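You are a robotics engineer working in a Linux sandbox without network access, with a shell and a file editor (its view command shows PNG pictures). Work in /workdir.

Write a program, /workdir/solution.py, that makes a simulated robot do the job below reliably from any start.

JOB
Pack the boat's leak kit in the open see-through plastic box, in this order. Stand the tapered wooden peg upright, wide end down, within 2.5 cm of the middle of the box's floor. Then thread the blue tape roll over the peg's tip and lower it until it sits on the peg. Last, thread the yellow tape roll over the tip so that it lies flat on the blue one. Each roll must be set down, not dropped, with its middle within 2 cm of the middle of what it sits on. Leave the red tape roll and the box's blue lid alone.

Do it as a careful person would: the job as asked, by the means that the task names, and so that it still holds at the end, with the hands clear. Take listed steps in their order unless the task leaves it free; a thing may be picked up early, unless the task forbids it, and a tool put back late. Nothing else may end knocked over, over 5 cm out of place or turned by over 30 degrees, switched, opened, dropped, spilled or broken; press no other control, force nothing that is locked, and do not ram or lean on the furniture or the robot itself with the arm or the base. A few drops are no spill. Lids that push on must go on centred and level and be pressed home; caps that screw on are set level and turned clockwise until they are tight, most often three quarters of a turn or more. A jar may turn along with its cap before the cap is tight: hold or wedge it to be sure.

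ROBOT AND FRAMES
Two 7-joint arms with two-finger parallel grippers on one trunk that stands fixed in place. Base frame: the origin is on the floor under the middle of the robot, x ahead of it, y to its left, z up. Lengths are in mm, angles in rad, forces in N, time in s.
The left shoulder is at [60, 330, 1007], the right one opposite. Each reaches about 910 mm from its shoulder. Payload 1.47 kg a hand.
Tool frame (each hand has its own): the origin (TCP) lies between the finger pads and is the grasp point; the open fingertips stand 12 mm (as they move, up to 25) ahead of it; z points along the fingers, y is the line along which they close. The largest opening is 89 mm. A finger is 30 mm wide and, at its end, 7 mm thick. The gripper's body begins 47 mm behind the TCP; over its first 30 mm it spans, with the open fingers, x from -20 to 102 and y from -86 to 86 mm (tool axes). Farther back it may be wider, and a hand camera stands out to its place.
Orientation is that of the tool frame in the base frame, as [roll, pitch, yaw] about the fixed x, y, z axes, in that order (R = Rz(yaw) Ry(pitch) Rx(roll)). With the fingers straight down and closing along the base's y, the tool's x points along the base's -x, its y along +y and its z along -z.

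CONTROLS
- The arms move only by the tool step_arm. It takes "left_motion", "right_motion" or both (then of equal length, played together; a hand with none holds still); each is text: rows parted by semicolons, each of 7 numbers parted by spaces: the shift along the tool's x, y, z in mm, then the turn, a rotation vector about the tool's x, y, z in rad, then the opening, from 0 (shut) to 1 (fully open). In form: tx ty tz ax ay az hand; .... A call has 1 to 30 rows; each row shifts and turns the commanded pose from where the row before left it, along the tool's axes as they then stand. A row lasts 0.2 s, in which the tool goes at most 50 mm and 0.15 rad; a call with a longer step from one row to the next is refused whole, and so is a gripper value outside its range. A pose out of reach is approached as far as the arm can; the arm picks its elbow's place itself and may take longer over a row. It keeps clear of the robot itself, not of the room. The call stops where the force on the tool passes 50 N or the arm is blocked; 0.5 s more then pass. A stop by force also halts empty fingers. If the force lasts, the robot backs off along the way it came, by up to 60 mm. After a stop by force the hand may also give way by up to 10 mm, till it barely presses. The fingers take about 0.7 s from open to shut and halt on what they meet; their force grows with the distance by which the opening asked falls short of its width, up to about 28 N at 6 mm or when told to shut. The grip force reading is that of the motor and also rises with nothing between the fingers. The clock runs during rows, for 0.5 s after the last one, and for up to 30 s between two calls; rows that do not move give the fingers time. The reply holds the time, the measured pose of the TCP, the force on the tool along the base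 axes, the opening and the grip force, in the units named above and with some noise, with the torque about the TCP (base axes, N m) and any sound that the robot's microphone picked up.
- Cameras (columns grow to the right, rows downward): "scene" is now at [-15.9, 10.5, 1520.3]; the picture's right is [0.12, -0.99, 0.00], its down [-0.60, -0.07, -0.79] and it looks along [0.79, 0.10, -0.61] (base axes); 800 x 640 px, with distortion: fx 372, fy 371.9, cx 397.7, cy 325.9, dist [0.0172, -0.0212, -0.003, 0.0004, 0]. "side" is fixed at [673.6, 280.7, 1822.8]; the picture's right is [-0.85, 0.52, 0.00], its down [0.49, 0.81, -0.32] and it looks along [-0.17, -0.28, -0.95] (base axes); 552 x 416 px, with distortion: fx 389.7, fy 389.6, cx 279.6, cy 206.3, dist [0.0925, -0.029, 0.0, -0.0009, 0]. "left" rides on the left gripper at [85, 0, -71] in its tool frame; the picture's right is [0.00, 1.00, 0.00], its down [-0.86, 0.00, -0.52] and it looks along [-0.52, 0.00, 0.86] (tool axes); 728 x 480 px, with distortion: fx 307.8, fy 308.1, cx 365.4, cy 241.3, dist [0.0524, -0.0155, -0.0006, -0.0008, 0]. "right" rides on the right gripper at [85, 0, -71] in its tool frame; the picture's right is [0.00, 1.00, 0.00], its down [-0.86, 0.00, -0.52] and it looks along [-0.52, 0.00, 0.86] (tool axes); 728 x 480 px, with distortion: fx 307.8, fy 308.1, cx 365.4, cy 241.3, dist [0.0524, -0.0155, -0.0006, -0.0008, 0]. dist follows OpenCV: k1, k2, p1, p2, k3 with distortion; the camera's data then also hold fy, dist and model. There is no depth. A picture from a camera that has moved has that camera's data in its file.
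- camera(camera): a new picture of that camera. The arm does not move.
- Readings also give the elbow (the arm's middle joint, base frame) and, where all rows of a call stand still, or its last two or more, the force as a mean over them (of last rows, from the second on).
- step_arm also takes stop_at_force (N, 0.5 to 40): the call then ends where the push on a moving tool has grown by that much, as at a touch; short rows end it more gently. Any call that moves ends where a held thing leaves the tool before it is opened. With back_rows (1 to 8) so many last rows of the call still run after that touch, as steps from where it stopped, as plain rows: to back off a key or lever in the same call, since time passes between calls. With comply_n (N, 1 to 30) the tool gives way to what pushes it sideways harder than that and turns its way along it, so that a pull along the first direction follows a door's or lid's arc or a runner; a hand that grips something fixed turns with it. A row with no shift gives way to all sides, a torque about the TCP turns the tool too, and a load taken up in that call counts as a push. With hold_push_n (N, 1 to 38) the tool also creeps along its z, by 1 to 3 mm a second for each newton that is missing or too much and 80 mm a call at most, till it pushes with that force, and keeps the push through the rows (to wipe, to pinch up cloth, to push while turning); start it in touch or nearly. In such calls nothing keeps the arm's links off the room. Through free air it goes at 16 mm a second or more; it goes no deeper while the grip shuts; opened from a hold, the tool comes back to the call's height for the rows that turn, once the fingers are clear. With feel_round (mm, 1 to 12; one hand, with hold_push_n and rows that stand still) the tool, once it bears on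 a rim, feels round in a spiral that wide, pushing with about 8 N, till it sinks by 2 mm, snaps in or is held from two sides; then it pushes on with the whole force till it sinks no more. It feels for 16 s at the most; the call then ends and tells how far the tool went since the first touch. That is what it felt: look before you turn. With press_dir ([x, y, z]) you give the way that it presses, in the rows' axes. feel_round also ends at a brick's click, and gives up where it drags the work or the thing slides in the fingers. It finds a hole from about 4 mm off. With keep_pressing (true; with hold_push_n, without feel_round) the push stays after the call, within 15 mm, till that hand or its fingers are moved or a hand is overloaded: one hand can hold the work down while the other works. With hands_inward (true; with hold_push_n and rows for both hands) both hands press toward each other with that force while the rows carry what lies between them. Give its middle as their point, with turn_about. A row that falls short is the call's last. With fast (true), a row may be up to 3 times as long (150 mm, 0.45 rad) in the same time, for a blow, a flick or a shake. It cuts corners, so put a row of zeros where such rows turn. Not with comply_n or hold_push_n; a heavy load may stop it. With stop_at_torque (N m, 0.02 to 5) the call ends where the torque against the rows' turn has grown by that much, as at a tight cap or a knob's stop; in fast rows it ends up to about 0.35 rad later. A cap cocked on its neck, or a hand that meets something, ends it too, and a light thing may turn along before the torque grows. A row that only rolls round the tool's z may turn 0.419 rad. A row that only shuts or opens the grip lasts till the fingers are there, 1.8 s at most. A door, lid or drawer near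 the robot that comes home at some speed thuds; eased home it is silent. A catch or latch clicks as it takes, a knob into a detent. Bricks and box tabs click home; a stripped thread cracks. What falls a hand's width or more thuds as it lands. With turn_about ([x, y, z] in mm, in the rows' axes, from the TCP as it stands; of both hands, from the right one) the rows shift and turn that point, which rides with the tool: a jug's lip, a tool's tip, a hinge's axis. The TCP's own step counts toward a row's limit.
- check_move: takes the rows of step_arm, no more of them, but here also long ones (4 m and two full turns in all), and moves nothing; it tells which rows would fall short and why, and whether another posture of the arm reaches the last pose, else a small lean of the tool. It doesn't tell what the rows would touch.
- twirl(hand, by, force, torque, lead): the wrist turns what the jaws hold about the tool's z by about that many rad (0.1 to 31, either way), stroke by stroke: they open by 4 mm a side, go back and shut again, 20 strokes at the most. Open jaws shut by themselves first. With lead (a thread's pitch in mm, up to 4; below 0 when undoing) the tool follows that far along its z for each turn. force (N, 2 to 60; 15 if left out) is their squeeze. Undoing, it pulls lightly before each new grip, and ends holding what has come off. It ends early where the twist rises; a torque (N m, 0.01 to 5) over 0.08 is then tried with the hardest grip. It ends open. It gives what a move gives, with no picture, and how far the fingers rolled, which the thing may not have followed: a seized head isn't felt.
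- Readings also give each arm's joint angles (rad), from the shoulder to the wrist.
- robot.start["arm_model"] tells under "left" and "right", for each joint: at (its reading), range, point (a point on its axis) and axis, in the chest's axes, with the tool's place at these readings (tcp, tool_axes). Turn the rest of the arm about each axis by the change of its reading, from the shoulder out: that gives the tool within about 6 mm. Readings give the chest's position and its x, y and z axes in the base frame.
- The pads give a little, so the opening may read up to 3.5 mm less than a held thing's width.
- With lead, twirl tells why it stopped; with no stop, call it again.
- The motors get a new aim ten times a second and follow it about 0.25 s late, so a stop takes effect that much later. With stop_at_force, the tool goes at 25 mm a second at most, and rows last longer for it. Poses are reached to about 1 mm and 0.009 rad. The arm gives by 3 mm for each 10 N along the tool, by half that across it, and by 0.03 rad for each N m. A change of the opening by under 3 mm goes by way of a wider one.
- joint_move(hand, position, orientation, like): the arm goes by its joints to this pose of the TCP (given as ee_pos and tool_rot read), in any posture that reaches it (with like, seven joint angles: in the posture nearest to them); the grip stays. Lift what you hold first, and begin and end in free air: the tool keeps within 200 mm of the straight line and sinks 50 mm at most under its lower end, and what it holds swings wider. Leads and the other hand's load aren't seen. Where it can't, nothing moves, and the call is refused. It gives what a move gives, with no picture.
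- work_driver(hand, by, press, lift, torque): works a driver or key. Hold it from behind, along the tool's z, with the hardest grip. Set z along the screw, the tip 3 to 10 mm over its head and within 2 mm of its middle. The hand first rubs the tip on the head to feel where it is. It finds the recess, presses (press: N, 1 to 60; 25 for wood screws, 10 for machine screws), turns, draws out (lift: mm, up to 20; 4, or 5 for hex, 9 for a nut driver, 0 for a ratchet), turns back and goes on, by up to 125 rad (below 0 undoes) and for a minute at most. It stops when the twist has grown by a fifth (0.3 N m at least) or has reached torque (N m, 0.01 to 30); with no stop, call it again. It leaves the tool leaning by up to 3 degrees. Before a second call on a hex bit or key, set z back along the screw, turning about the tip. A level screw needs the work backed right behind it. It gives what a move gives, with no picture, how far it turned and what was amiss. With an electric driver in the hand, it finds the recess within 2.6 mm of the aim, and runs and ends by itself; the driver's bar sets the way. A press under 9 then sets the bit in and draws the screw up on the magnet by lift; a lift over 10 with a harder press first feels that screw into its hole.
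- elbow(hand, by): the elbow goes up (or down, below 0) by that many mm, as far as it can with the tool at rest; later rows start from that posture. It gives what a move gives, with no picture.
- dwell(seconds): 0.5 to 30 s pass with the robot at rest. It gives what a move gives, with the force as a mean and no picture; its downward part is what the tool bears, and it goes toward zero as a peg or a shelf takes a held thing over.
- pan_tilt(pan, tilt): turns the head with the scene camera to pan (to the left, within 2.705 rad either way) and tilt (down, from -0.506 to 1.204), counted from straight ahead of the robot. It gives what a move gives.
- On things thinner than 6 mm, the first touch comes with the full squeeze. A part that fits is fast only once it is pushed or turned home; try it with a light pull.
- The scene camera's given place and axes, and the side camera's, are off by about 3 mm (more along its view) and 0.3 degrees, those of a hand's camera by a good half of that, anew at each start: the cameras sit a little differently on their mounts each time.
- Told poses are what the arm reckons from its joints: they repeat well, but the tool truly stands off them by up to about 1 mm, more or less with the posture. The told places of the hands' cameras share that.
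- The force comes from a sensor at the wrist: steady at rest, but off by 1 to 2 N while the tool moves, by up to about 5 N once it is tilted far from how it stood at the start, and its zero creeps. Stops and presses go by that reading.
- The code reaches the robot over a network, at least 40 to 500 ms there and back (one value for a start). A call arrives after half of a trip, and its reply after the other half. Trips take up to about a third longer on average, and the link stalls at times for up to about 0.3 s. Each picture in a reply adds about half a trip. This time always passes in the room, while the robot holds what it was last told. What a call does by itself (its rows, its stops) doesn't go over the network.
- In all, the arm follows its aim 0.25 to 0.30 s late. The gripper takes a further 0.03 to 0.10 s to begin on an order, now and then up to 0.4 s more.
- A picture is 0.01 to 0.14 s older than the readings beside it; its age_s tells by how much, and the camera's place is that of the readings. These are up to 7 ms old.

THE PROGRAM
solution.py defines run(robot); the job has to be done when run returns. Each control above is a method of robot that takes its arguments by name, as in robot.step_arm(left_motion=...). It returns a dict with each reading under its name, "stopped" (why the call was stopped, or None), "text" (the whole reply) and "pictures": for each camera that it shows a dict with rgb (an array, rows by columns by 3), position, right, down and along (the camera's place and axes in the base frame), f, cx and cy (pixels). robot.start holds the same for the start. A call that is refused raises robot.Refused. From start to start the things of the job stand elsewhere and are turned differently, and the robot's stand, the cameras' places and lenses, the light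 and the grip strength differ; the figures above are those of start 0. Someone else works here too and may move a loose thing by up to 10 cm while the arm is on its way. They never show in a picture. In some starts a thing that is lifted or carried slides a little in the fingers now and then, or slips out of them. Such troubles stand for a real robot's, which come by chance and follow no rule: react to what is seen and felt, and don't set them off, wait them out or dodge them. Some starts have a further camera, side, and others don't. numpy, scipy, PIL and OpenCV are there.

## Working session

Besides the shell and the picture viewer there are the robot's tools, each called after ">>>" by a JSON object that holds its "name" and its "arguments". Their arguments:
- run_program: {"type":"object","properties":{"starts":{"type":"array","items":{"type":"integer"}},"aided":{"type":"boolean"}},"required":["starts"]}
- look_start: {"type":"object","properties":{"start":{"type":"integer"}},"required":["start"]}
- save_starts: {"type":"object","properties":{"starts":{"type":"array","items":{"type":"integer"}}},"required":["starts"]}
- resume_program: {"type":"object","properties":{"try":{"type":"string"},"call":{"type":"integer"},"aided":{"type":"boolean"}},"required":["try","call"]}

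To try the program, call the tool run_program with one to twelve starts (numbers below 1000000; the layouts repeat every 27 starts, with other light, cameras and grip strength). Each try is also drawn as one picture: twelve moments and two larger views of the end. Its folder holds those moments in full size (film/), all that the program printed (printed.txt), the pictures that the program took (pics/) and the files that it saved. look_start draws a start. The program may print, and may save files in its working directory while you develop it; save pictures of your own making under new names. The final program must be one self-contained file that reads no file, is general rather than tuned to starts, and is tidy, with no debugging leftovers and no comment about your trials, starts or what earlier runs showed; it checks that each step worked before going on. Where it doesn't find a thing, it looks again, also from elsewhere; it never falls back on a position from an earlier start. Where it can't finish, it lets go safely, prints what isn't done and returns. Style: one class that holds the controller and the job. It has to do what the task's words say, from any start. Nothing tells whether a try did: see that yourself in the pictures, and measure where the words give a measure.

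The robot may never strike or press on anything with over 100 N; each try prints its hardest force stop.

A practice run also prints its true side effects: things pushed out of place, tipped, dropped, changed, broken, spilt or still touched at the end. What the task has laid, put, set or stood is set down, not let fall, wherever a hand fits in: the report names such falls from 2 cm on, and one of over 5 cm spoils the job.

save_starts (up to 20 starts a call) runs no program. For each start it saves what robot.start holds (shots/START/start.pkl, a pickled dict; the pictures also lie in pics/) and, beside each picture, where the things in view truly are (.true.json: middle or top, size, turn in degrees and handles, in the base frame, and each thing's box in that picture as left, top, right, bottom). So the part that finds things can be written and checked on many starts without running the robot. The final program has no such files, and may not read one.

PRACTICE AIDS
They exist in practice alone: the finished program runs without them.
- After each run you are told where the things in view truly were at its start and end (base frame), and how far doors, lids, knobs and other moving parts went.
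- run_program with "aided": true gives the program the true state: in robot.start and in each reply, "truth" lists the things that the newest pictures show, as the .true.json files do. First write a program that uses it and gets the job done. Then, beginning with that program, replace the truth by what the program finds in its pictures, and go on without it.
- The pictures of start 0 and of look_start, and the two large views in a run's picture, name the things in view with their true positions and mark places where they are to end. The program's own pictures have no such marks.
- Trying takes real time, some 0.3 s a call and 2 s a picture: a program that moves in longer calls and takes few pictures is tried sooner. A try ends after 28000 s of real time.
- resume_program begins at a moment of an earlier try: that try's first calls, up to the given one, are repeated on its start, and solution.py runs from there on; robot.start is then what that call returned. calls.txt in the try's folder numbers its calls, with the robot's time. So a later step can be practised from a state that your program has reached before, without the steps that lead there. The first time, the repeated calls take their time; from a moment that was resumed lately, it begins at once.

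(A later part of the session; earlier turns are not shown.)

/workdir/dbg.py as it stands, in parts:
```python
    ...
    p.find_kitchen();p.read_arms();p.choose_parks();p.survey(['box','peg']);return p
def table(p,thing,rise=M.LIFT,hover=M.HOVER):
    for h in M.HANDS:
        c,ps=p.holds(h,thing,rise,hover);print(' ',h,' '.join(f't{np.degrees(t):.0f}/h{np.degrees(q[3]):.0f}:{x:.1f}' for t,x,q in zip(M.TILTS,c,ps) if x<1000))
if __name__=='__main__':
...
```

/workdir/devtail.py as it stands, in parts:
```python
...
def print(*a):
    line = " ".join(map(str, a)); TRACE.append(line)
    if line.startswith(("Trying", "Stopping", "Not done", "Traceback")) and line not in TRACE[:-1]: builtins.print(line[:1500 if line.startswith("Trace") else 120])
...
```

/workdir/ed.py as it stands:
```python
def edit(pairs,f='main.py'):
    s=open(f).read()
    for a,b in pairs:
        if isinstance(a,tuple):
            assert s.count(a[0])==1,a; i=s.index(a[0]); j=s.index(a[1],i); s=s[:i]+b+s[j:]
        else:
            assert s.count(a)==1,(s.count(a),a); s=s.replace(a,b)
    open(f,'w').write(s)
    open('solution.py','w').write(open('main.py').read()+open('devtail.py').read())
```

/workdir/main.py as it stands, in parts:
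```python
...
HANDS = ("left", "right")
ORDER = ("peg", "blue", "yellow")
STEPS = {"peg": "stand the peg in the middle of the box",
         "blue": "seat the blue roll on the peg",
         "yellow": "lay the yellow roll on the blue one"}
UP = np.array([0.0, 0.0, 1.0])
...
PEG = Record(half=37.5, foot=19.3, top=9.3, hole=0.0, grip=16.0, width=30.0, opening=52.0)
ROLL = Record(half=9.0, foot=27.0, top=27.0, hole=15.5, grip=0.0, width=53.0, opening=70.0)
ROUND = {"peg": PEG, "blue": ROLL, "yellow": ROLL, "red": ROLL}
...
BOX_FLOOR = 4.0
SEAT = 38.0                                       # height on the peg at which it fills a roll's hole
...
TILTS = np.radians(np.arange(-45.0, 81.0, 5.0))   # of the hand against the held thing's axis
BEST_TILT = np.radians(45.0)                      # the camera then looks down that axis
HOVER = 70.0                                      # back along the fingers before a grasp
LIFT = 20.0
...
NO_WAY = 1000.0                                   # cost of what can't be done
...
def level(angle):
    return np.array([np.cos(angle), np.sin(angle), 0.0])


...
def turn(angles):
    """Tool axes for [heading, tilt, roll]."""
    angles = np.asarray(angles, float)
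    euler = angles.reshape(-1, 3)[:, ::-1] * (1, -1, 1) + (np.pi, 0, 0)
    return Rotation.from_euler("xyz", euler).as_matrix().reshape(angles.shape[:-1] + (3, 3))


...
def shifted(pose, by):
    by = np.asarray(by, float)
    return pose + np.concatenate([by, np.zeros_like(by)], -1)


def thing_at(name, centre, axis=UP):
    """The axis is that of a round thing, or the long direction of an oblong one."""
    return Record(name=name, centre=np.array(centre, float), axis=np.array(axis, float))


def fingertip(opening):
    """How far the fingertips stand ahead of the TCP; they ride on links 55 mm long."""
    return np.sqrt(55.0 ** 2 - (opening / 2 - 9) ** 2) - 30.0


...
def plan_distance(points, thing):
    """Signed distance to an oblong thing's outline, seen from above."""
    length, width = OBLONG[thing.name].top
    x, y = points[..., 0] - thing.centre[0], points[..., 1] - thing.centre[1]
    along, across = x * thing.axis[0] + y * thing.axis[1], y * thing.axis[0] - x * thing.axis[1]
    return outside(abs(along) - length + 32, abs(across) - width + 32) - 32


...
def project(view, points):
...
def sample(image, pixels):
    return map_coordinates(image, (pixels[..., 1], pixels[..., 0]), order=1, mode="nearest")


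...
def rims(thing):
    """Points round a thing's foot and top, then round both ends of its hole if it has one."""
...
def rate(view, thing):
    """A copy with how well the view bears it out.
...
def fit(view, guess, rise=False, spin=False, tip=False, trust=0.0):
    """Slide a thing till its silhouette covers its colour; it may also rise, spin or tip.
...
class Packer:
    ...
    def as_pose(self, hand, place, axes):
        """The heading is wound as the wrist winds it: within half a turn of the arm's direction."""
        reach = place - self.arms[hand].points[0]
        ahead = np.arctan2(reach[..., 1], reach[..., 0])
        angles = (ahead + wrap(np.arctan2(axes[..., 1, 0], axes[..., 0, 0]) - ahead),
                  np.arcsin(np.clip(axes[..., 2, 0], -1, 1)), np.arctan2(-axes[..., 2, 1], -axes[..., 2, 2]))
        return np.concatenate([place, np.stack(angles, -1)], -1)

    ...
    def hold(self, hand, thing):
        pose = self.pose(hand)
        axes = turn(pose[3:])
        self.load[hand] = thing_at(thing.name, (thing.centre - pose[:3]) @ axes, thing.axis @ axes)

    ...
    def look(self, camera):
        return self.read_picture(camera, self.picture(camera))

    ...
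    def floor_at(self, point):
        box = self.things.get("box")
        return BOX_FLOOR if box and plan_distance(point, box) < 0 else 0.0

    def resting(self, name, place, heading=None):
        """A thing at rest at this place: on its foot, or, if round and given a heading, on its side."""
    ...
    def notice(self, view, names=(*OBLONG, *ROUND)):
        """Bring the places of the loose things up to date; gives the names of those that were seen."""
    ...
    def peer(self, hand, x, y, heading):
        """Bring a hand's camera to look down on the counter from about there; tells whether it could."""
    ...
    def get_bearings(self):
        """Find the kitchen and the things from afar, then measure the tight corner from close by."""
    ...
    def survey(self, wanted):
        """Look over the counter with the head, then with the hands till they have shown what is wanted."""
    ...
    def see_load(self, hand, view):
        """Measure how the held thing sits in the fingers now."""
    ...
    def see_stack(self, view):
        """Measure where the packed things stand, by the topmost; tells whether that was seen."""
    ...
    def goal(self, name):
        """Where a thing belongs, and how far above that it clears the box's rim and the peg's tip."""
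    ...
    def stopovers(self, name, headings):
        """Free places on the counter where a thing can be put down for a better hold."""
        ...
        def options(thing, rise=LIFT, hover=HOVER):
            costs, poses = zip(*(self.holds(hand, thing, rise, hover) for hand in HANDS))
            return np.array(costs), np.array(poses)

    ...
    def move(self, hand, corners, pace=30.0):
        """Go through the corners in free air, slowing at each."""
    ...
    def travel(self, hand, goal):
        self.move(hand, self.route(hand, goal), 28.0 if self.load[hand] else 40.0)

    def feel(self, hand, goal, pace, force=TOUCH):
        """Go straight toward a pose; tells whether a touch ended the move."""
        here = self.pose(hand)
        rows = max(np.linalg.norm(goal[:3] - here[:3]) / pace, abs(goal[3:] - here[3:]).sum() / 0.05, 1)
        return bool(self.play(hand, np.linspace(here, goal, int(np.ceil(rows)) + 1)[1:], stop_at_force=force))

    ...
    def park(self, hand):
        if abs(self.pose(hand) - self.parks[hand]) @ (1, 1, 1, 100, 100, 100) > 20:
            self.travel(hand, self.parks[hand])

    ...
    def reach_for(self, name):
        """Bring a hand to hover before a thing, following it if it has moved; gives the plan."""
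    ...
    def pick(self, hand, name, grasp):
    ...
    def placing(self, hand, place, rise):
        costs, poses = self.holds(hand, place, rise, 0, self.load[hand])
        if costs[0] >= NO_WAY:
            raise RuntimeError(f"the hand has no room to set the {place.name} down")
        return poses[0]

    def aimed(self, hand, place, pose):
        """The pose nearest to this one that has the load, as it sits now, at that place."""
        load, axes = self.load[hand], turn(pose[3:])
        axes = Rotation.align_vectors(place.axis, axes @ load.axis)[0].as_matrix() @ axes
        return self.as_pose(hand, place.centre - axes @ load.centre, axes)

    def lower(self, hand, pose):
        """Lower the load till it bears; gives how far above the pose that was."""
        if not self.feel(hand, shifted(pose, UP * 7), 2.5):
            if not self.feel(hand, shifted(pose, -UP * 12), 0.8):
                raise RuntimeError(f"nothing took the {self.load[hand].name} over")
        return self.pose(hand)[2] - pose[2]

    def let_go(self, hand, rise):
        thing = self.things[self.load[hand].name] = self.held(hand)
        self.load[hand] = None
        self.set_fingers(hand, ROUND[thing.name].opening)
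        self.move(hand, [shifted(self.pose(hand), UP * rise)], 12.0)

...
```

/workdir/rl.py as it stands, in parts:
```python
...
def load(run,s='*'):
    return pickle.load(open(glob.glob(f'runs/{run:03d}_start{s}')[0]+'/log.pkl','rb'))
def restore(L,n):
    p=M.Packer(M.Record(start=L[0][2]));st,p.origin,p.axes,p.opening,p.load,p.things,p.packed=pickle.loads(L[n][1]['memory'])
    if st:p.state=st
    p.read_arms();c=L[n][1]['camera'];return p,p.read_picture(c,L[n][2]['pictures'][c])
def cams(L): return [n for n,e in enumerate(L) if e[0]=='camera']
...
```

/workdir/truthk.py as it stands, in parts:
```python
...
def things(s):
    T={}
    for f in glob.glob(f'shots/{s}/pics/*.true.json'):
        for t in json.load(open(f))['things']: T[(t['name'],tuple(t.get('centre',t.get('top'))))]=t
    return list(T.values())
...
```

View /workdir/viz/a.png

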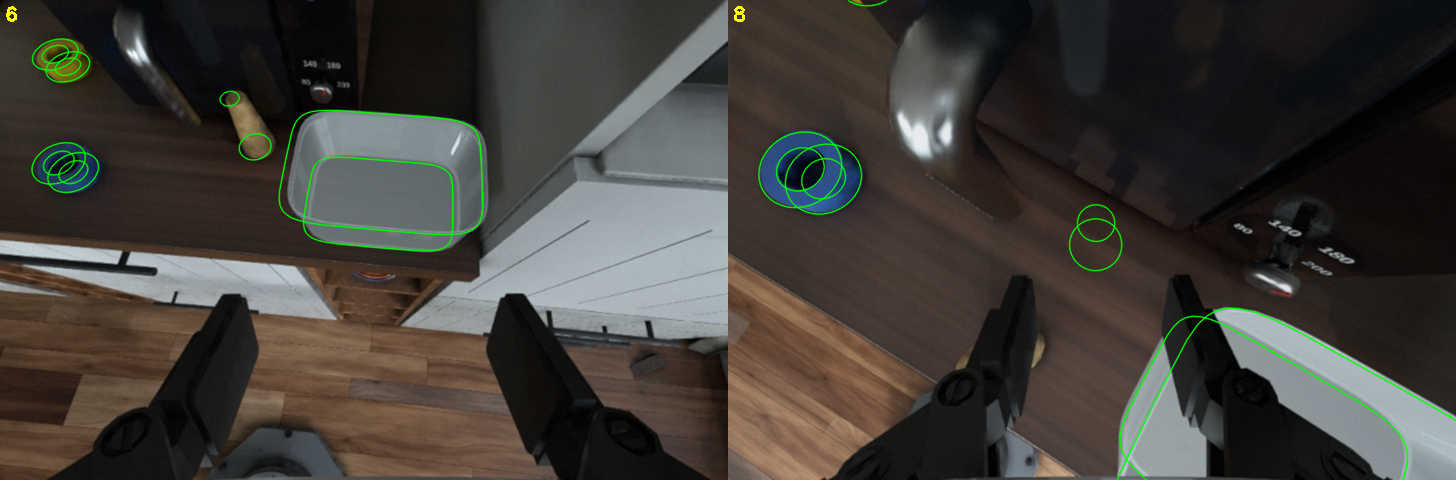

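```bash
cd /workdir && cp main.py main_v9.py && python - <<'E'
from ed import edit
edit([
# planning
(('    def holds(self, hand','        shape = ROUND[thing.name]\n        tilts'),'''    def rise(self, thing):
        """How far a thing goes straight up from its place; in the box it has to clear the rim and the peg."""
        if self.floor_at(thing.centre):
            return BOX_FLOOR + 2 * PEG.half + 16 - rims(thing)[..., 2].min()
        return LIFT

    def holds(self, hand, thing, hover, load=None):
        """For each of TILTS, the cost and pose of the best hold on a thing at that place.

        The hand has to be free to rise and to go back by hover. With a load, only its tilt counts.
        """
'''),
(('''        if load:
            places = thing.centre - axes @ load.centre''','        poses = self.as_pose(hand, places, axes)'),'''        tip = fingertip(shape.width)
        if load:
            places, bottom = thing.centre - axes @ load.centre, self.floor_at(thing.centre)
        else:
            places = thing.centre + thing.axis * shape.grip - axes[..., 2] * (tip - 14)
            bottom = rims(thing)[..., 2].min()
        lowest = places[..., 2] + axes[..., 2, 2] * tip - abs(axes[..., 2, :2]) @ (15, shape.opening / 2 + 7)
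        places[..., 2] += np.maximum(bottom + 2.5 - lowest, 0)
'''),
('shifted(ends, UP * rise), shifted','shifted(ends, UP * self.rise(thing)), shifted'),
(('    def goal(self, name):','    def stopovers'),'''    def goal(self, name):
        if name == "peg":
            return self.resting(name, self.things["box"].centre)
        if name == "blue":
            return thing_at(name, self.things["peg"].centre + UP * (SEAT + ROLL.half - PEG.half))
        return thing_at(name, self.things["blue"].centre + UP * 2 * ROLL.half)

'''),
('''        def options(thing, rise=LIFT, hover=HOVER):
            costs, poses = zip(*(self.holds(hand, thing, rise, hover) for hand in HANDS))''','''        def options(thing, hover=HOVER):
            costs, poses = zip(*(self.holds(hand, thing, hover) for hand in HANDS))'''),
('options(*self.goal(name), 0)','options(self.goal(name), 0)'),
('self.holds(hand, thing, LIFT, HOVER)','self.holds(hand, thing, HOVER)'),
('''        self.hold(hand, thing)
        del self.things[name]
        self.move(hand, [shifted(grasp, UP * LIFT)], 10.0)
''','''        self.hold(hand, thing)
        self.taken[hand] = shifted(grasp, UP * self.rise(self.things.pop(name))), grasp
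        self.move(hand, self.taken[hand][:1], 10.0)
'''),
('''        self.things = {}
''','''        self.taken = {}
        self.things = {}
'''),
(('    def placing(self','    def aimed'),'''    def placing(self, hand, place):
        costs, poses = self.holds(hand, place, 0, self.load[hand])
        if costs[0] >= NO_WAY:
            raise RuntimeError(f"the hand has no room to set the {place.name} down")
        return poses[0]

'''),
('shifted(pose, -UP * 12), 0.8','shifted(pose, -UP * 16), 0.8'),
('self.placing(hand, place, LIFT)','self.placing(hand, place)'),
(('    def line_up(self','def run(robot)'),'''    def approach_box(self, hand, name):
        """Carry the load to just before its place, from where the camera measures the box and the stack."""
        self.notice(self.look("scene"), ["box"])
        for _ in range(4):
            place = self.goal(name)
            pose = self.placing(hand, place)
            short = np.clip(68 - 110 * (BEST_TILT - pose[4]), 0, 80) if self.packed else 0.0
            self.travel(hand, shifted(pose, UP * (self.rise(place) + 5) - level(pose[3]) * short))
            view = self.look(hand)
            self.see_load(hand, view)
            if "box" not in self.notice(view, ["box"]):
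                raise RuntimeError("the box is no longer where it was")
            if self.packed and not self.see_stack(view):
                raise RuntimeError(f"the {self.packed[-1]} is no longer where it was")
            if np.linalg.norm(self.goal(name).centre - place.centre) < 20:
                return
        raise RuntimeError("the box does not stay put")

    def line_up(self, hand, place, pose, rise):
        """Hold the load right over its place; gives the pose that sets it down."""
        for _ in range(4):
            view = self.look(hand)
            self.see_load(hand, view)
            box = fit(view, self.things["box"], trust=0.002)
            if box.match < 0.2 or np.linalg.norm(box.centre - self.things["box"].centre) > 12:
                raise RuntimeError("the box has moved")
            pose = self.aimed(hand, place, pose)
            if abs(pose - self.pose(hand)) @ (1, 1, 0, 0, 20, 20) < 3:
                break
            self.move(hand, [shifted(pose, UP * rise)], 10.0)
        return pose

    def put_in_box(self, hand, name):
        """Lower the load into its place; where it catches on the way, lift it and try a little to a side."""
        self.approach_box(hand, name)
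        place = self.goal(name)
        pose, rise = self.placing(hand, place), self.rise(place)
        self.travel(hand, shifted(pose, UP * rise))
        for nudge in NUDGES:
            pose = self.line_up(hand, thing_at(name, place.centre + nudge), pose, rise)
            self.feel(hand, shifted(pose, UP * (rise - 6)), 3.0)
            high = self.lower(hand, pose)
            if high < 14:
                self.let_go(hand, rise - high)
                return
            self.move(hand, [shifted(self.pose(hand), UP * (rise - high))], 10.0)
        raise RuntimeError(f"the {name} catches {high:.0f} mm above its place")

    def inspect(self, hand, name):
        """Count what has just been set down as packed if it is seen in its place, from above or from before."""
        self.packed.append(name)
        view = self.look(hand)
        self.notice(view, ["box"])
        if not self.see_stack(view):
            self.review()
        if name not in self.packed:
            raise RuntimeError(f"the {name} is not seen in its place")

    def review(self):
        """Look into the box, and count as loose again what is not in its place there."""
        if "box" not in self.things:
            self.survey(["box"])
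        for x, height, heading in ((-65, 140, 0.0), (-100, 210, 0.2), (-150, 210, -0.3)):
            for hand in sorted(HANDS, key=lambda side: plan_distance(self.pose(side)[:3], self.things["box"])):
                self.park(HANDS[hand == "left"])
                if self.peer(hand, *(self.things["box"].centre[:2] + (x, 0)), heading, height):
                    view = self.look(hand)
                    if "box" not in self.notice(view, ["box"]):
                        break
                    while self.packed and not self.see_stack(view):
                        del self.things[self.packed.pop()]
                    self.notice(view)
                    return
        del self.things["box"]
        raise RuntimeError("the box is no longer where it was")

    def take_step(self, in_doubt):
        """Move the next thing to the box or to a stopover; after any trouble, look at everything first."""
        if in_doubt and self.packed:
            self.review()
        for name in ORDER[len(self.packed):][:1]:
            if in_doubt or name not in self.things or "box" not in self.things:
                self.survey([name] + ["box"] * ("box" not in self.things))
            plan = self.reach_for(name)
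            self.pick(plan.hand, name, plan.grasp)
            if plan.stopover:
                self.put_aside(plan.hand, plan.stopover)
                self.park(plan.hand)
            else:
                self.put_in_box(plan.hand, name)
                self.inspect(plan.hand, name)
        if len(self.packed) == len(ORDER):
            self.review()

    def empty_hands(self):
        """Put down whatever a hand still holds: on a free spot, or else where it was taken."""
        for hand in [hand for hand in HANDS if self.load[hand]]:
            places = self.stopovers(self.load[hand].name, [None])
            costs = [self.holds(hand, place, HOVER, self.load[hand])[0][0] for place in places]
            if min(costs, default=NO_WAY) < NO_WAY:
                self.put_aside(hand, places[np.argmin(costs)])
            else:
                self.travel(hand, self.taken[hand][0])
                self.set_down(hand, self.taken[hand][1])

    def run(self):
        try:
            self.get_bearings()
            failures = 0
            for _ in range(24):
                try:
                    self.empty_hands()
                    self.take_step(in_doubt=failures > 0)
                    failures = 0
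                except RuntimeError as trouble:
                    print("Trying again:", trouble)
                    failures += 1
                if failures > 4 or (len(self.packed) == len(ORDER) and not failures):
                    break
        except (RuntimeError, LookupError) as trouble:
            print("Stopping:", trouble)
        try:
            self.empty_hands()
            for hand in HANDS:
                self.park(hand)
        except RuntimeError as trouble:
            print("Could not clear the hands:", trouble)
        for name in ORDER[len(self.packed):]:
            print("Not done:", STEPS[name])


'''),
(('    def put_aside(self','    def approach_box'),'''    def set_down(self, hand, pose):
        self.lower(hand, pose)
        self.let_go(hand, 4.0)
        self.move(hand, [shifted(pose, -HOVER * turn(pose[3:])[:, 2])], 15.0)

    def put_aside(self, hand, place):
        pose = self.placing(hand, place)
        self.travel(hand, shifted(pose, UP * (LIFT + 8)))
        self.see_load(hand, self.look(hand))
        pose = self.aimed(hand, place, pose)
        self.move(hand, [shifted(pose, UP * LIFT)], 10.0)
        self.set_down(hand, pose)

'''),
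('''    def peer(self, hand, x, y, heading):''','''    def peer(self, hand, x, y, heading, height=210.0):'''),
('np.array([x, y, 210, heading, tilt, 0.0])','np.array([x, y, height, heading, tilt, 0.0])'),
('''        if found.match > 0.4:
            self.hold(hand, found)
        elif name != "peg":
            raise RuntimeError(f"the {name} roll can't be made out in the fingers")
''','''        if found.match > 0.4:
            self.hold(hand, found)
'''),
(('    def see_stack(self','    # ------------------------------------------------------------ planning'),'''    def see_stack(self, view):
        """Measure where the packed things stand, by the topmost; tells whether that is seen in its place."""
        top, middle = self.goal(self.packed[-1]), self.things["box"].centre[:2]
        places = [np.append(place, top.centre[2]) for place in (self.things[top.name].centre[:2], middle)]
        found = max((fit(view, thing_at(top.name, place)) for place in places), key=lambda thing: thing.match)
        if found.match < 0.5 or np.linalg.norm(found.centre[:2] - middle) > (16 if top.name == "peg" else 22):
            return False
        if top.name != "peg":
            free = fit(view, found, rise=True, tip=True, trust=0.003)
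            tip = thing_at("peg", np.append(found.centre[:2], BOX_FLOOR + 2 * PEG.half))
            tip_seen = sample(cv2.blur(view.votes["peg"], (7, 7)), project(view, tip.centre[None]))[0] > -0.5
            if abs(free.centre[2] - top.centre[2]) > 16 or free.axis[2] < 0.94 or not tip_seen:
                return False
        self.things["peg"] = self.resting("peg", found.centre)
        for name in self.packed[1:]:
            self.things[name] = self.goal(name)
        return True

'''),
('''        return max((found for found in fits if found.match > 0.2)''','''        if self.packed and ORDER[len(self.packed):][:1] == (name,):
            fits += [fit(view, self.goal(name), trust=0.02)] * (rate(view, self.goal(name)).match > 0.5)
        return max((found for found in fits if found.match > 0.2)'''),
])
E
cat > t_stack.py <<'E'
from data import *
import sys
for d in sorted(glob.glob(sys.argv[1])):
    if not glob.glob(d+'/log.pkl'):continue
    s=int(d.split('start')[1]);L=pickle.load(open(d+'/log.pkl','rb'));out=d[5:];had=None;first=True
    for n in cams(L):
        mem=M.Record(**dict(zip('st origin axes opening load things packed'.split(),pickle.loads(L[n][1]['memory']))));c=L[n][1]['camera']
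        if c not in M.HANDS:continue
        after=had and not mem.load[c] and had in mem.things and M.plan_distance(mem.things[had].centre,mem.things['box'])<0
        aside=mem.load[c] and mem.packed and L[n-2][0]=='camera' and L[n-2][1]['camera']=='scene'
        if after or aside or (len(mem.packed)==3):
            p,v=restore(L,n)
            if after and had not in p.packed:p.packed.append(had)
            ok=p.see_stack(v);top=p.things[p.packed[-1]];f=M.fit(v,top);free=M.fit(v,f,rise=True,tip=True,trust=.003)
            tip=M.sample(cv2.blur(v.votes['peg'],(7,7)),M.project(v,np.append(f.centre[:2],79)[None]))[0]
            out+=f" | {'A' if aside else 'T'}{top.name[0]}{'' if ok else ' FAIL'} m{f.match:.2f} z{free.centre[2]-top.centre[2]:+.0f} a{np.degrees(np.arccos(free.axis[2])):.0f} t{tip:.1f}"
        had=mem.load[c].name if mem.load[c] else None
    print(out)
E
OMP_NUM_THREADS=1 python t_stack.py 'runs/00[789]*'
```

```text
007_start7 | Tp m0.86 z-8 a0 t1.0 | Ap m0.80 z-1 a1 t1.0 | Tb m0.84 z+1 a1 t1.0 | Ab m0.77 z+0 a3 t1.0 | Ty m0.92 z-0 a1 t1.0
008_start0 | Tp m0.90 z-1 a1 t1.0 | Ap m0.88 z-0 a1 t1.0 | Tb m0.86 z+5 a2 t1.0 | Ab m0.81 z+3 a1 t1.0 | Ty m0.97 z+3 a7 t1.0
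008_start10 | Tp m0.86 z-7 a0 t1.0 | Ap m0.84 z+0 a1 t1.0 | Tb m0.84 z+5 a4 t1.0 | Ab m0.77 z-3 a1 t1.0 | Ty m0.93 z-2 a8 t1.0
008_start15 | Tp m0.86 z-4 a1 t1.0 | Ap FAIL m0.76 z-0 a3 t1.0 | Tb m0.88 z-0 a0 t1.0 | Ab m0.73 z-1 a2 t1.0 | Ty m0.93 z-2 a7 t1.0
008_start18
008_start21
008_start8 | Tp m0.90 z-2 a0 t1.0 | Ap m0.64 z-3 a1 t1.0 | Ap m0.83 z-2 a0 t1.0 | Tb m0.90 z+5 a1 t1.0 | Ab m0.68 z+7 a1 t1.0 | Ty m0.97 z+1 a2 t1.0
009_start1 | Tp m0.89 z-1 a0 t1.0 | Ap m0.92 z+0 a0 t1.0 | Tb m0.82 z+8 a1 t1.0 | Ab m0.74 z-0 a2 t1.0 | Ty m0.99 z+1 a1 t1.0
009_start11 | Tp m0.75 z-13 a1 t1.0 | Ap m0.80 z-1 a3 t1.0 | Tb m0.84 z+4 a0 t1.0 | Ab m0.77 z-1 a1 t1.0 | Ty m0.89 z-5 a0 t1.0
009_start18 | Tp m0.83 z-10 a1 t1.0 | Ap m0.84 z-0 a1 t1.0 | Tb m0.85 z+2 a5 t1.0 | Ab m0.77 z+1 a1 t1.0 | Ty m0.98 z-0 a0 t1.0
009_start2 | Tp m0.83 z-3 a1 t1.0 | Ap m0.86 z+0 a2 t1.0 | Tb m0.82 z+1 a1 t1.0 | Ab m0.73 z-0 a1 t1.0 | Ty m0.91 z-4 a1 t1.0
009_start21 | Tp m0.93 z-0 a0 t1.0 | Ap m0.89 z+4 a0 t1.0
009_start3 | Tp m0.77 z-1 a2 t1.0 | Ap m0.84 z-1 a2 t1.0 | Tb m0.84 z+0 a1 t1.0 | Ab m0.76 z-0 a1 t1.0 | Ty m0.92 z-3 a0 t1.0
009_start4 | Tp m0.89 z-1 a0 t1.0 | Ap m0.84 z-0 a1 t1.0 | Tb m0.83 z+2 a1 t1.0 | Ab m0.81 z+2 a0 t1.0 | Ty m0.98 z+2 a5 t1.0
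009_start5 | Tp m0.81 z-3 a1 t1.0 | Ap m0.87 z-0 a1 t1.0 | Tb m0.82 z+3 a2 t1.0 | Ab m0.76 z-0 a1 t1.0 | Ty m0.93 z-2 a4 t1.0
009_start6 | Tp m0.82 z-10 a1 t1.0 | Ap m0.83 z-0 a2 t1.0 | Tb m0.81 z+5 a0 t1.0 | Ab m0.68 z+0 a2 t1.0 | Ty m0.94 z-2 a1 t1.0
009_start9 | Tp m0.86 z-3 a1 t1.0 | Ap m0.79 z-0 a2 t1.0 | Tb m0.83 z+4 a1 t1.0 | Ab m0.73 z-2 a1 t1.0 | Ty m0.89 z-4 a3 t1.0
```

```bash
cd /workdir && python - <<'E'
from ed import edit
edit([
(('    def see_stack(self','    # ------------------------------------------------------------ planning'),'''    def see_tip(self, view, place):
        """Whether the tip of a peg that stands there in the box shows."""
        tip = np.append(place[:2], BOX_FLOOR + 2 * PEG.half)
        return sample(cv2.blur(view.votes["peg"], (15, 15)), project(view, tip[None]))[0] > 0

    def see_stack(self, view, names):
        """Measure where a stack of these things stands, by the topmost; tells whether that sits right."""
        top = self.goal(names[-1])
        places = [np.append(self.things[name].centre[:2], top.centre[2]) for name in (top.name, "box")]
        found = max((fit(view, thing_at(top.name, place)) for place in places), key=lambda thing: thing.match)
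        if found.match < 0.5 or not self.floor_at(found.centre):
            return False
        if top.name != "peg":
            free = fit(view, found, rise=True, tip=True, trust=0.003)
            if abs(free.centre[2] - top.centre[2]) > 16 or free.axis[2] < 0.95 or not self.see_tip(view, found.centre):
                return False
        self.things["peg"] = self.resting("peg", found.centre)
        for name in names[1:]:
            self.things[name] = self.goal(name)
        return True

    def off_centre(self):
        return np.linalg.norm(self.things["peg"].centre[:2] - self.things["box"].centre[:2])

'''),
('''            if self.packed and not self.see_stack(view):
                raise RuntimeError(f"the {self.packed[-1]} is no longer where it was")
''','''            if self.packed and not self.see_stack(view, self.packed):
                raise RuntimeError(f"the {self.packed[-1]} is no longer where it was")
            if self.packed == ["peg"] and self.off_centre() > CENTRED:
                raise RuntimeError("the peg is no longer in the middle")
'''),
(('    def inspect(self','    def empty_hands'),'''    def look_into_box(self):
        """A close, slanting view of the box from the nearer hand."""
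        for _ in range(2):
            if "box" not in self.things:
                self.survey(["box"])
            box = self.things["box"]
            hands = sorted(HANDS, key=lambda hand: plan_distance(self.pose(hand)[:3], box))
            for hand, back, height in [(hand, *spot) for spot in ((70, 150), (130, 210)) for hand in hands]:
                self.park(HANDS[hand == "left"])
                if self.peer(hand, box.centre[0] - back, box.centre[1], 0.0, height):
                    view = self.look(hand)
                    if self.notice(view, ["box"]):
                        return view
            del self.things["box"]
        raise RuntimeError("no hand can look into the box")

    def inspect(self, hand, name):
        """Count what has just been set down as packed if it is seen in its place."""
        names, view = self.packed + [name], self.look(hand)
        self.notice(view, ["box"])
        if not (self.see_stack(view, names) or self.see_stack(self.look_into_box(), names)):
            del self.things[name]
            raise RuntimeError(f"the {name} is not seen in its place")
        if name == "peg" and self.off_centre() > CENTRED:
            raise RuntimeError("the peg does not stand in the middle")
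        self.packed = names

    def review(self):
        """Count the packed things as loose again unless the peg still stands where it should."""
        view = self.look_into_box()
        stands = self.see_stack(view, self.packed) or self.see_tip(view, self.things["peg"].centre)
        if not stands or (self.packed == ["peg"] and self.off_centre() > CENTRED):
            while self.packed:
                del self.things[self.packed.pop()]
        self.notice(view)

    def take_step(self, in_doubt):
        """Move the next thing to the box or to a stopover; after any trouble, have a good look first."""
        if in_doubt and self.packed:
            self.review()
        name = ORDER[len(self.packed)]
        if in_doubt or name not in self.things or "box" not in self.things:
            self.survey([name] + ["box"] * ("box" not in self.things))
        plan = self.reach_for(name)
        self.pick(plan.hand, name, plan.grasp)
        if plan.stopover:
            self.put_aside(plan.hand, plan.stopover)
            self.park(plan.hand)
        else:
            self.put_in_box(plan.hand, name)
            self.inspect(plan.hand, name)

'''),
('if failures > 4 or (len(self.packed) == len(ORDER) and not failures):','if failures > 4 or len(self.packed) == len(ORDER):'),
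('''        for name in ORDER[len(self.packed):]:
            print("Not done:", STEPS[name])
''','''        astray = self.packed and "box" in self.things and self.off_centre() > 25
        for name in ORDER:
            if name not in self.packed or (name == "peg" and astray):
                print("Not done:", STEPS[name])
'''),
('''LOOKOUTS = ''','''CENTRED = 16.0                                    # the peg is set anew if it is farther off the middle
NUDGES = ((0, 0, 0), (-4, 0, 0), (4, 0, 0), (0, 4, 0), (0, -4, 0))
LOOKOUTS = '''),
])
E
sed -i 's/^P.in_plain_sight=.*/P.sight_gap=lambda *a:50;P.see_tip=lambda *a:True;P.gauge_camera=lambda *a:None/' fake.py
sed -i 's/def table(p,thing,rise=M.LIFT,hover=M.HOVER)/def table(p,thing,hover=M.HOVER)/; s/p.holds(h,thing,rise,hover)/p.holds(h,thing,hover)/' dbg.py
export OMP_NUM_THREADS=1; (timeout 550 python stress.py lie 0 1 2 3 4 5 > /tmp/a 2>&1 &  timeout 550 python stress.py lie 6 7 8 9 10 11 >/tmp/b 2>&1; wait); cat /tmp/a /tmp/b | grep -v "^Not done" | uniq | cut -c1-260
```

```text
>> lie 0 peg [ 22. 485.  14.] [ 0.99  0.1  -0.13] Traceback (most recent call last):
  File "/workdir/stress.py", line 22, in <module>
    for k in map(int,sys.argv[2:]): trial(k%27,change(k,sys.argv[1]))
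                                    ~~~~~^^^^^^^^^^^^^^^^^^^^^^^^^^^^
  File "/workdir/fake.py", line 60, in trial
    t=time.process_time();p.run()
                          ~~~~~^^
  File "/workdir/main.py", line 1156, in run
    self.take_step(in_doubt=failures > 0)
    ~~~~~~~~~~~~~~^^^^^^^^^^^^^^^^^^^^^^^
  File "/workdir/main.py", line 1135, in take_step
    self.put_in_box(plan.hand, name)
    ~~~~~~~~~~~~~~~^^^^^^^^^^^^^^^^^
  File "/workdir/main.py", line 1078, in put_in_box
    self.feel(hand, shifted(pose, UP * (rise - 6)), 3.0)
    ~~~~~~~~~^^^^^^^^^^^^^^^^^^^^^^^^^^^^^^^^^^^^^^^^^^^
  File "/workdir/main.py", line 926, in feel
    return bool(self.play(hand, np.linspace(here, goal, int(np.ceil(rows)) + 1)[1:], stop_at_force=force))
                ~~~~~~~~~^^^^^^^^^^^^^^^^^^^^^^^^^^^^^^^^^^^^^^^^^^^^^^^^^^^^^^^^^^^^^^^^^^^^^^^^^^^^^^^^
  File "/workdir/main.py", line 889, in play
    self.state = self.robot.step_arm(**{hand + "_motion": text}, **options)
                 ~~~~~~~~~~~~~~~~~~~^^^^^^^^^^^^^^^^^^^^^^^^^^^^^^^^^^^^^^^
  File "/workdir/fake.py", line 30, in step_arm
    z=p.goal(l.name)[0].centre[2] if M.plan_distance(w.centre,s.world['box'])<0 else p.resting(l.name,w.centre,None if abs(w.axis[2])>.5 else 0).centre[2]
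      ~~~~~~~~~~~~~~^^^
TypeError: 'types.SimpleNamespace' object is not subscriptable
>> lie 6 peg [157. 489.  14.] [ 0.7  -0.7  -0.13] Trying again: no hand has room to take the peg to the box
Trying again: no hand has room to take the peg to the box
6 FAIL cpu 30 sim 41 calls 17 pics 10 
>> lie 7 peg [ 52. 305.  14.] [ 0.98 -0.17 -0.13] Trying again: no hand has room to take the peg to the box
Trying again: no hand has room to take the peg to the box
7 FAIL cpu 25 sim 39 calls 17 pics 10 
>> lie 8 peg [ 35. 368.  14.] [-0.12  0.98 -0.13]   route fail right [108.33 527.82  86.23   1.05   1.13   0.  ] [-129.22 -220.57  226.9    -1.05    0.      0.  ]
   strain 0.0 0.0 gap [[32.]] [(32.0, 'fix3', -5), (46.0, 'yellow', -53), (51.0, 'red', -53)]
   strain 1205.8 1205.8 gap [[58.]] [(58.0, 'fix1', 3), (97.0, 'fix2', -45), (251.0, 'box', 0)]
Trying again: the right arm has no clear way
Trying again: no hand has room to take the peg to the box
8 FAIL cpu 32 sim 90 calls 32 pics 13 R pick peg h97 t-33 put [150. 600.  37.] h60 t65;
>> lie 9 peg [129. 451.  14.] [ 0.98  0.12 -0.13] Trying again: no hand has room to take the peg to the box
Trying again: no hand has room to take the peg to the box
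9 FAIL cpu 19 sim 39 calls 17 pics 10 
>> lie 10 peg [ 41. 379.  14.] [ 0.58  0.81 -0.13] Traceback (most recent call last):
  File "/workdir/stress.py", line 22, in <module>
    for k in map(int,sys.argv[2:]): trial(k%27,change(k,sys.argv[1]))
                                    ~~~~~^^^^^^^^^^^^^^^^^^^^^^^^^^^^
  File "/workdir/fake.py", line 60, in trial
    t=time.process_time();p.run()
                          ~~~~~^^
  File "/workdir/main.py", line 1156, in run
    self.take_step(in_doubt=failures > 0)
    ~~~~~~~~~~~~~~^^^^^^^^^^^^^^^^^^^^^^^
  File "/workdir/main.py", line 1135, in take_step
    self.put_in_box(plan.hand, name)
    ~~~~~~~~~~~~~~~^^^^^^^^^^^^^^^^^
  File "/workdir/main.py", line 1078, in put_in_box
    self.feel(hand, shifted(pose, UP * (rise - 6)), 3.0)
    ~~~~~~~~~^^^^^^^^^^^^^^^^^^^^^^^^^^^^^^^^^^^^^^^^^^^
  File "/workdir/main.py", line 926, in feel
    return bool(self.play(hand, np.linspace(here, goal, int(np.ceil(rows)) + 1)[1:], stop_at_force=force))
                ~~~~~~~~~^^^^^^^^^^^^^^^^^^^^^^^^^^^^^^^^^^^^^^^^^^^^^^^^^^^^^^^^^^^^^^^^^^^^^^^^^^^^^^^^
  File "/workdir/main.py", line 889, in play
    self.state = self.robot.step_arm(**{hand + "_motion": text}, **options)
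                 ~~~~~~~~~~~~~~~~~~~^^^^^^^^^^^^^^^^^^^^^^^^^^^^^^^^^^^^^^^
  File "/workdir/fake.py", line 30, in step_arm
    z=p.goal(l.name)[0].centre[2] if M.plan_distance(w.centre,s.world['box'])<0 else p.resting(l.name,w.centre,None if abs(w.axis[2])>.5 else 0).centre[2]
      ~~~~~~~~~~~~~~^^^
TypeError: 'types.SimpleNamespace' object is not subscriptable
```

```bash
cd /workdir && sed -i 's/p.goal(l.name)\[0\]/p.goal(l.name)/' fake.py && export OMP_NUM_THREADS=1 && python fake.py 12 13 | cut -c1-200 && (nohup python stress.py lie $(seq 0 29) > /tmp/lie.txt 2>&1 &)
```

```text
12 OK cpu 20 sim 125 calls 60 pics 23 R pick peg h-20 t35 put [ 80. 108.  41.] h0 t35; R pick blue h40 t50 put [ 80. 108.  51.] h0 t50; L pick yellow h-10 t45 put [ 60. 440.   9.] h-20 t45; R pick yel
   SHORT [-3.31  1.36 33.35 11.19 -5.37  1.7 ]
13 OK cpu 20 sim 133 calls 61 pics 24 R pick peg h90 t30 put [ 80. 108.  41.] h-0 t30; R pick blue h-10 t40 put [ 80. 108.  51.] h-0 t40; L pick yellow h-70 t45 put [ 60. 360.   9.] h-20 t45; L pick y
```

>>> {"name": "run_program", "arguments": {"starts": [12,13,14,16,17,19,20,22,23,24,25,26], "aided": true}}

```text
start 12: the program ran to its end; ended at 67 s after 28 calls; force stops 0; side effects: none; picture: runs/010_start12/film.png
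truly, at the start (base frame, mm): softwood bung middle [571.0, -89.0, 947.0], turned 77.0 degrees; blue box top [595.0, -240.0, 914.0], turned -90.0 degrees; insulating tape roll middle [691.0, 267.0, 919.0], turned 155.0 degrees; insulating tape roll middle [802.0, 181.0, 919.0], turned -68.0 degrees; upper basket key middle [686.0, -165.0, 1180.0], slid to -0.0 (shut 0.0, open 3.0); lower basket key middle [686.0, -165.0, 1070.0], slid to -0.0 (shut 0.0, open 3.0); insulating tape roll middle [580.0, 250.0, 919.0], turned -90.0 degrees; food box middle [595.0, -240.0, 944.0], turned -90.0 degrees; air fryer heat dial middle [674.0, -165.0, 985.0], turned to 140.0 degrees (shut 0.0, open 210.0); upper air fryer drawer middle [760.0, -28.0, 1179.0], slid to 0.0 (shut 0.0, open 220.0); lower air fryer drawer middle [760.0, -28.0, 995.0], slid to 0.0 (shut 0.0, open 220.0)
truly, at the end (base frame, mm): softwood bung middle [592.0, -240.0, 951.0], turned 126.0 degrees; blue box top [595.0, -240.0, 914.0], turned -90.0 degrees; insulating tape roll middle [691.0, 267.0, 919.0], turned 155.0 degrees; insulating tape roll middle [802.0, 181.0, 919.0], turned -68.0 degrees; insulating tape roll middle [580.0, 250.0, 919.0], turned -90.0 degrees; lid middle [650.0, 430.0, 915.0], turned -90.0 degrees; lower air fryer drawer middle [760.0, -28.0, 995.0], slid to 0.0 (shut 0.0, open 220.0); upper air fryer drawer middle [760.0, -28.0, 1179.0], slid to 0.0 (shut 0.0, open 220.0); air fryer heat dial middle [674.0, -165.0, 985.0], turned to 140.0 degrees (shut 0.0, open 210.0); dry goods drawer middle [719.0, 173.0, 598.0], slid to 0.0 (shut 0.0, open 450.0); lower basket key middle [686.0, -165.0, 1070.0], slid to -0.0 (shut 0.0, open 3.0); air fryer middle [867.0, -60.0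, 1102.0], turned -90.0 degrees; upper basket key middle [686.0, -165.0, 1180.0], slid to -0.0 (shut 0.0, open 3.0)
truly, parts that move: upper basket key slides from 0 (shut) to 3 (open) mm: -0 at the start, -0 to -0 on the way, -0 at the end; lower basket key slides from 0 (shut) to 3 (open) mm: -0 at the start, -0 to -0 on the way, -0 at the end; air fryer heat dial turns from 0 (shut) to 210 (open) degrees: 140 at the start, 140 to 140 on the way, 140 at the end; upper air fryer drawer slides from 0 (shut) to 220 (open) mm: 0 at the start, 0 to 0 on the way, 0 at the end; lower air fryer drawer slides from 0 (shut) to 220 (open) mm: 0 at the start, 0 to 0 on the way, 0 at the end; microwave door turns from 0 (shut) to 100 (open) degrees: 0 at the start, 0 to 0 on the way, 0 at the end; dry goods drawer slides from 0 (shut) to 450 (open) mm: 0 at the start, 0 to 0 on the way, 0 at the end
Traceback (most recent call last):
  File "solution.py", line 1220, in run
    try: p.run()
         ~~~~~^^
  File "solution.py", line 1156, in run
    self.take_step(in_doubt=failures > 0)
    ~~~~~~~~~~~~~~^^^^^^^^^^^^^^^^^^^^^^^
  File "solution.py", line 1129, in take_step
    plan = self.reach_for(name)
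  File "solution.py", line 962, in reach_for
    if name not in self.notice(self.look(hand)):
                   ~~~~~~~~~~~^^^^^^^^^^^^^^^^^
  File "solution.py", line 616, in notice
    found = self.detect(view, name)
  File "solution.py", line 1212, in g
    t = time.process_time(); r = f(s, *a, **k)
                                 ~^^^^^^^^^^^^
  File "solution.py", line 608, in detect
    fits += [fit(view, self.goal(name), trust=0.02)] * (rate(view, self.goal(name)).match > 0.5)
            ~~~~~~~~~~~~~~~~~~~~~~~~~~~~~~~~~~~~~~~~~^~~~~~~~~~~~~~~~~~~~~~~~~~~~~~~~~~~~~~~~~~~
TypeError: can't multiply sequence by non-int of type 'numpy.bool'
Traceback (most recent call last):
  File "solution.py", line 1220, in run
    try: p.run()
         ~~~~~^^
  File "solution.py", line 1156, in run
    self.take_step(in_doubt=failures > 0)
    ~~~~~~~~~~~~~~^^^^^^^^^^^^^^^^^^^^^^^
  File "solution.py", line 1129, in take_step
    plan = self.reach_for(name)
  File "solution.py", line 962, in reach_for
    if name not in self.notice(self.look(hand)):
                   ~~~~~~~~~~~^^^^^^^^^^^^^^^^^
  File "solution.py", line 616, in notice
    found = self.detect(view, name)
  File "solution.py", line 1212, in g
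    t = time.process_time(); r = f(s, *a, **k)
                                 ~^^^^^^^^^^^^
  File "solution.py", line 608, in detect
    fits += [fit(view, self.goal(name), trust=0.02)] * (rate(view, self.goal(name)).match > 0.5)
            ~~~~~~~~~~~~~~~~~~~~~~~~~~~~~~~~~~~~~~~~~^~~~~~~~~~~~~~~~~~~~~~~~~~~~~~~~~~~~~~~~~~~
TypeError: can't multiply sequence by non-int of type 'numpy.bool'

start 13: the program ran to its end; ended at 79 s after 28 calls; force stops 0; side effects: none; picture: runs/010_start13/film.png
truly, at the start (base frame, mm): softwood bung middle [602.0, 11.0, 947.0], turned -99.0 degrees; blue box top [645.0, -140.0, 914.0], turned -90.0 degrees; insulating tape roll middle [681.0, 149.0, 919.0], turned 96.0 degrees; insulating tape roll middle [756.0, 233.0, 919.0], turned 133.0 degrees; food box middle [645.0, -140.0, 944.0], turned -90.0 degrees; upper basket key middle [736.0, -65.0, 1180.0], slid to -0.0 (shut 0.0, open 3.0); lower basket key middle [736.0, -65.0, 1070.0], slid to -0.0 (shut 0.0, open 3.0); insulating tape roll middle [630.0, 350.0, 919.0], turned -90.0 degrees; air fryer heat dial middle [724.0, -65.0, 985.0], turned to 140.0 degrees (shut 0.0, open 210.0)
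truly, at the end (base frame, mm): softwood bung middle [644.0, -139.0, 951.0], turned -88.0 degrees; blue box top [645.0, -140.0, 914.0], turned -90.0 degrees; insulating tape roll middle [681.0, 149.0, 919.0], turned 96.0 degrees; insulating tape roll middle [756.0, 233.0, 919.0], turned 133.0 degrees; lower air fryer drawer middle [810.0, 72.0, 995.0], slid to 0.0 (shut 0.0, open 220.0); insulating tape roll middle [630.0, 350.0, 919.0], turned -90.0 degrees; air fryer heat dial middle [724.0, -65.0, 985.0], turned to 140.0 degrees (shut 0.0, open 210.0); lower basket key middle [736.0, -65.0, 1070.0], slid to -0.0 (shut 0.0, open 3.0); upper air fryer drawer middle [810.0, 72.0, 1179.0], slid to 0.0 (shut 0.0, open 220.0); food box middle [645.0, -140.0, 944.0], turned -90.0 degrees; upper basket key middle [736.0, -65.0, 1180.0], slid to -0.0 (shut 0.0, open 3.0); air fryer middle [917.0, 40.0, 1102.0], turned -90.0 degrees; lid middle [700.0, 530.0, 915.0], turned -90.0 degrees; bowl middle [670.0, -135.0, 703.0], turned -108.0 degrees; bowl middle [670.0, -135.0, 681.0], turned -94.0 degrees; terracotta dish middle [903.0, 40.0, 1312.0], turned -90.0 degrees
truly, parts that move: upper basket key slides from 0 (shut) to 3 (open) mm: -0 at the start, -0 to -0 on the way, -0 at the end; lower basket key slides from 0 (shut) to 3 (open) mm: -0 at the start, -0 to -0 on the way, -0 at the end; air fryer heat dial turns from 0 (shut) to 210 (open) degrees: 140 at the start, 140 to 140 on the way, 140 at the end; microwave door turns from 0 (shut) to 100 (open) degrees: 0 at the start, 0 to 0 on the way, 0 at the end; upper air fryer drawer slides from 0 (shut) to 220 (open) mm: 0 at the start, 0 to 0 on the way, 0 at the end; lower air fryer drawer slides from 0 (shut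) to 220 (open) mm: 0 at the start, 0 to 0 on the way, 0 at the end; mug cupboard door turns from 0 (shut) to 100 (open) degrees: 0 at the start, 0 to 0 on the way, 0 at the end
Traceback (most recent call last):
  File "solution.py", line 1220, in run
    try: p.run()
         ~~~~~^^
  File "solution.py", line 1156, in run
    self.take_step(in_doubt=failures > 0)
    ~~~~~~~~~~~~~~^^^^^^^^^^^^^^^^^^^^^^^
  File "solution.py", line 1129, in take_step
    plan = self.reach_for(name)
  File "solution.py", line 962, in reach_for
    if name not in self.notice(self.look(hand)):
                   ~~~~~~~~~~~^^^^^^^^^^^^^^^^^
  File "solution.py", line 616, in notice
    found = self.detect(view, name)
  File "solution.py", line 1212, in g
    t = time.process_time(); r = f(s, *a, **k)
                                 ~^^^^^^^^^^^^
  File "solution.py", line 608, in detect
    fits += [fit(view, self.goal(name), trust=0.02)] * (rate(view, self.goal(name)).match > 0.5)
            ~~~~~~~~~~~~~~~~~~~~~~~~~~~~~~~~~~~~~~~~~^~~~~~~~~~~~~~~~~~~~~~~~~~~~~~~~~~~~~~~~~~~
TypeError: can't multiply sequence by non-int of type 'numpy.bool'
Traceback (most recent call last):
  File "solution.py", line 1220, in run
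    try: p.run()
         ~~~~~^^
  File "solution.py", line 1156, in run
    self.take_step(in_doubt=failures > 0)
    ~~~~~~~~~~~~~~^^^^^^^^^^^^^^^^^^^^^^^
  File "solution.py", line 1129, in take_step
    plan = self.reach_for(name)
  File "solution.py", line 962, in reach_for
    if name not in self.notice(self.look(hand)):
                   ~~~~~~~~~~~^^^^^^^^^^^^^^^^^
  File "solution.py", line 616, in notice
    found = self.detect(view, name)
  File "solution.py", line 1212, in g
    t = time.process_time(); r = f(s, *a, **k)
                                 ~^^^^^^^^^^^^
  File "solution.py", line 608, in detect
    fits += [fit(view, self.goal(name), trust=0.02)] * (rate(view, self.goal(name)).match > 0.5)
            ~~~~~~~~~~~~~~~~~~~~~~~~~~~~~~~~~~~~~~~~~^~~~~~~~~~~~~~~~~~~~~~~~~~~~~~~~~~~~~~~~~~~
TypeError: can't multiply sequence by non-int of type 'numpy.bool'

start 14: the program ran to its end; ended at 78 s after 29 calls; force stops 0; side effects: none; picture: runs/010_start14/film.png
truly, at the start (base frame, mm): softwood bung middle [688.0, 15.0, 947.0], turned 128.0 degrees; blue box top [645.0, -140.0, 914.0], turned -90.0 degrees; insulating tape roll middle [722.0, 374.0, 919.0], turned -17.0 degrees; insulating tape roll middle [654.0, 124.0, 919.0], turned -1.0 degrees; food box middle [645.0, -140.0, 944.0], turned -90.0 degrees; upper basket key middle [736.0, -65.0, 1180.0], slid to -0.0 (shut 0.0, open 3.0); lower basket key middle [736.0, -65.0, 1070.0], slid to -0.0 (shut 0.0, open 3.0); air fryer heat dial middle [724.0, -65.0, 985.0], turned to 140.0 degrees (shut 0.0, open 210.0); insulating tape roll middle [630.0, 350.0, 919.0], turned -90.0 degrees
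truly, at the end (base frame, mm): softwood bung middle [642.0, -138.0, 951.0], turned 89.0 degrees; blue box top [645.0, -140.0, 914.0], turned -90.0 degrees; insulating tape roll middle [722.0, 374.0, 919.0], turned -17.0 degrees; insulating tape roll middle [654.0, 124.0, 919.0], turned -1.0 degrees; insulating tape roll middle [630.0, 350.0, 919.0], turned -90.0 degrees; lid middle [700.0, 530.0, 915.0], turned -90.0 degrees; lower air fryer drawer middle [810.0, 72.0, 995.0], slid to 0.0 (shut 0.0, open 220.0); upper air fryer drawer middle [810.0, 72.0, 1179.0], slid to 0.0 (shut 0.0, open 220.0); food box middle [645.0, -140.0, 944.0], turned -90.0 degrees; microwave door middle [658.0, -494.0, 1222.0], turned to 0.0 degrees (shut 0.0, open 100.0); dry goods drawer middle [769.0, 273.0, 598.0], slid to 0.0 (shut 0.0, open 450.0); air fryer heat dial middle [724.0, -65.0, 985.0], turned to 140.0 degrees (shut 0.0, open 210.0); lower basket key middle [736.0, -65.0, 1070.0], slid to -0.0 (shut 0.0, open 3.0); upper basket key middle [736.0, -65.0, 1180.0], slid to -0.0 (shut 0.0, open 3.0); mug cupboard door middle [594.0, -550.0, 874.0], turned to 0.0 degrees (shut 0.0, open 100.0); air fryer middle [917.0, 40.0, 1102.0], turned -90.0 degrees
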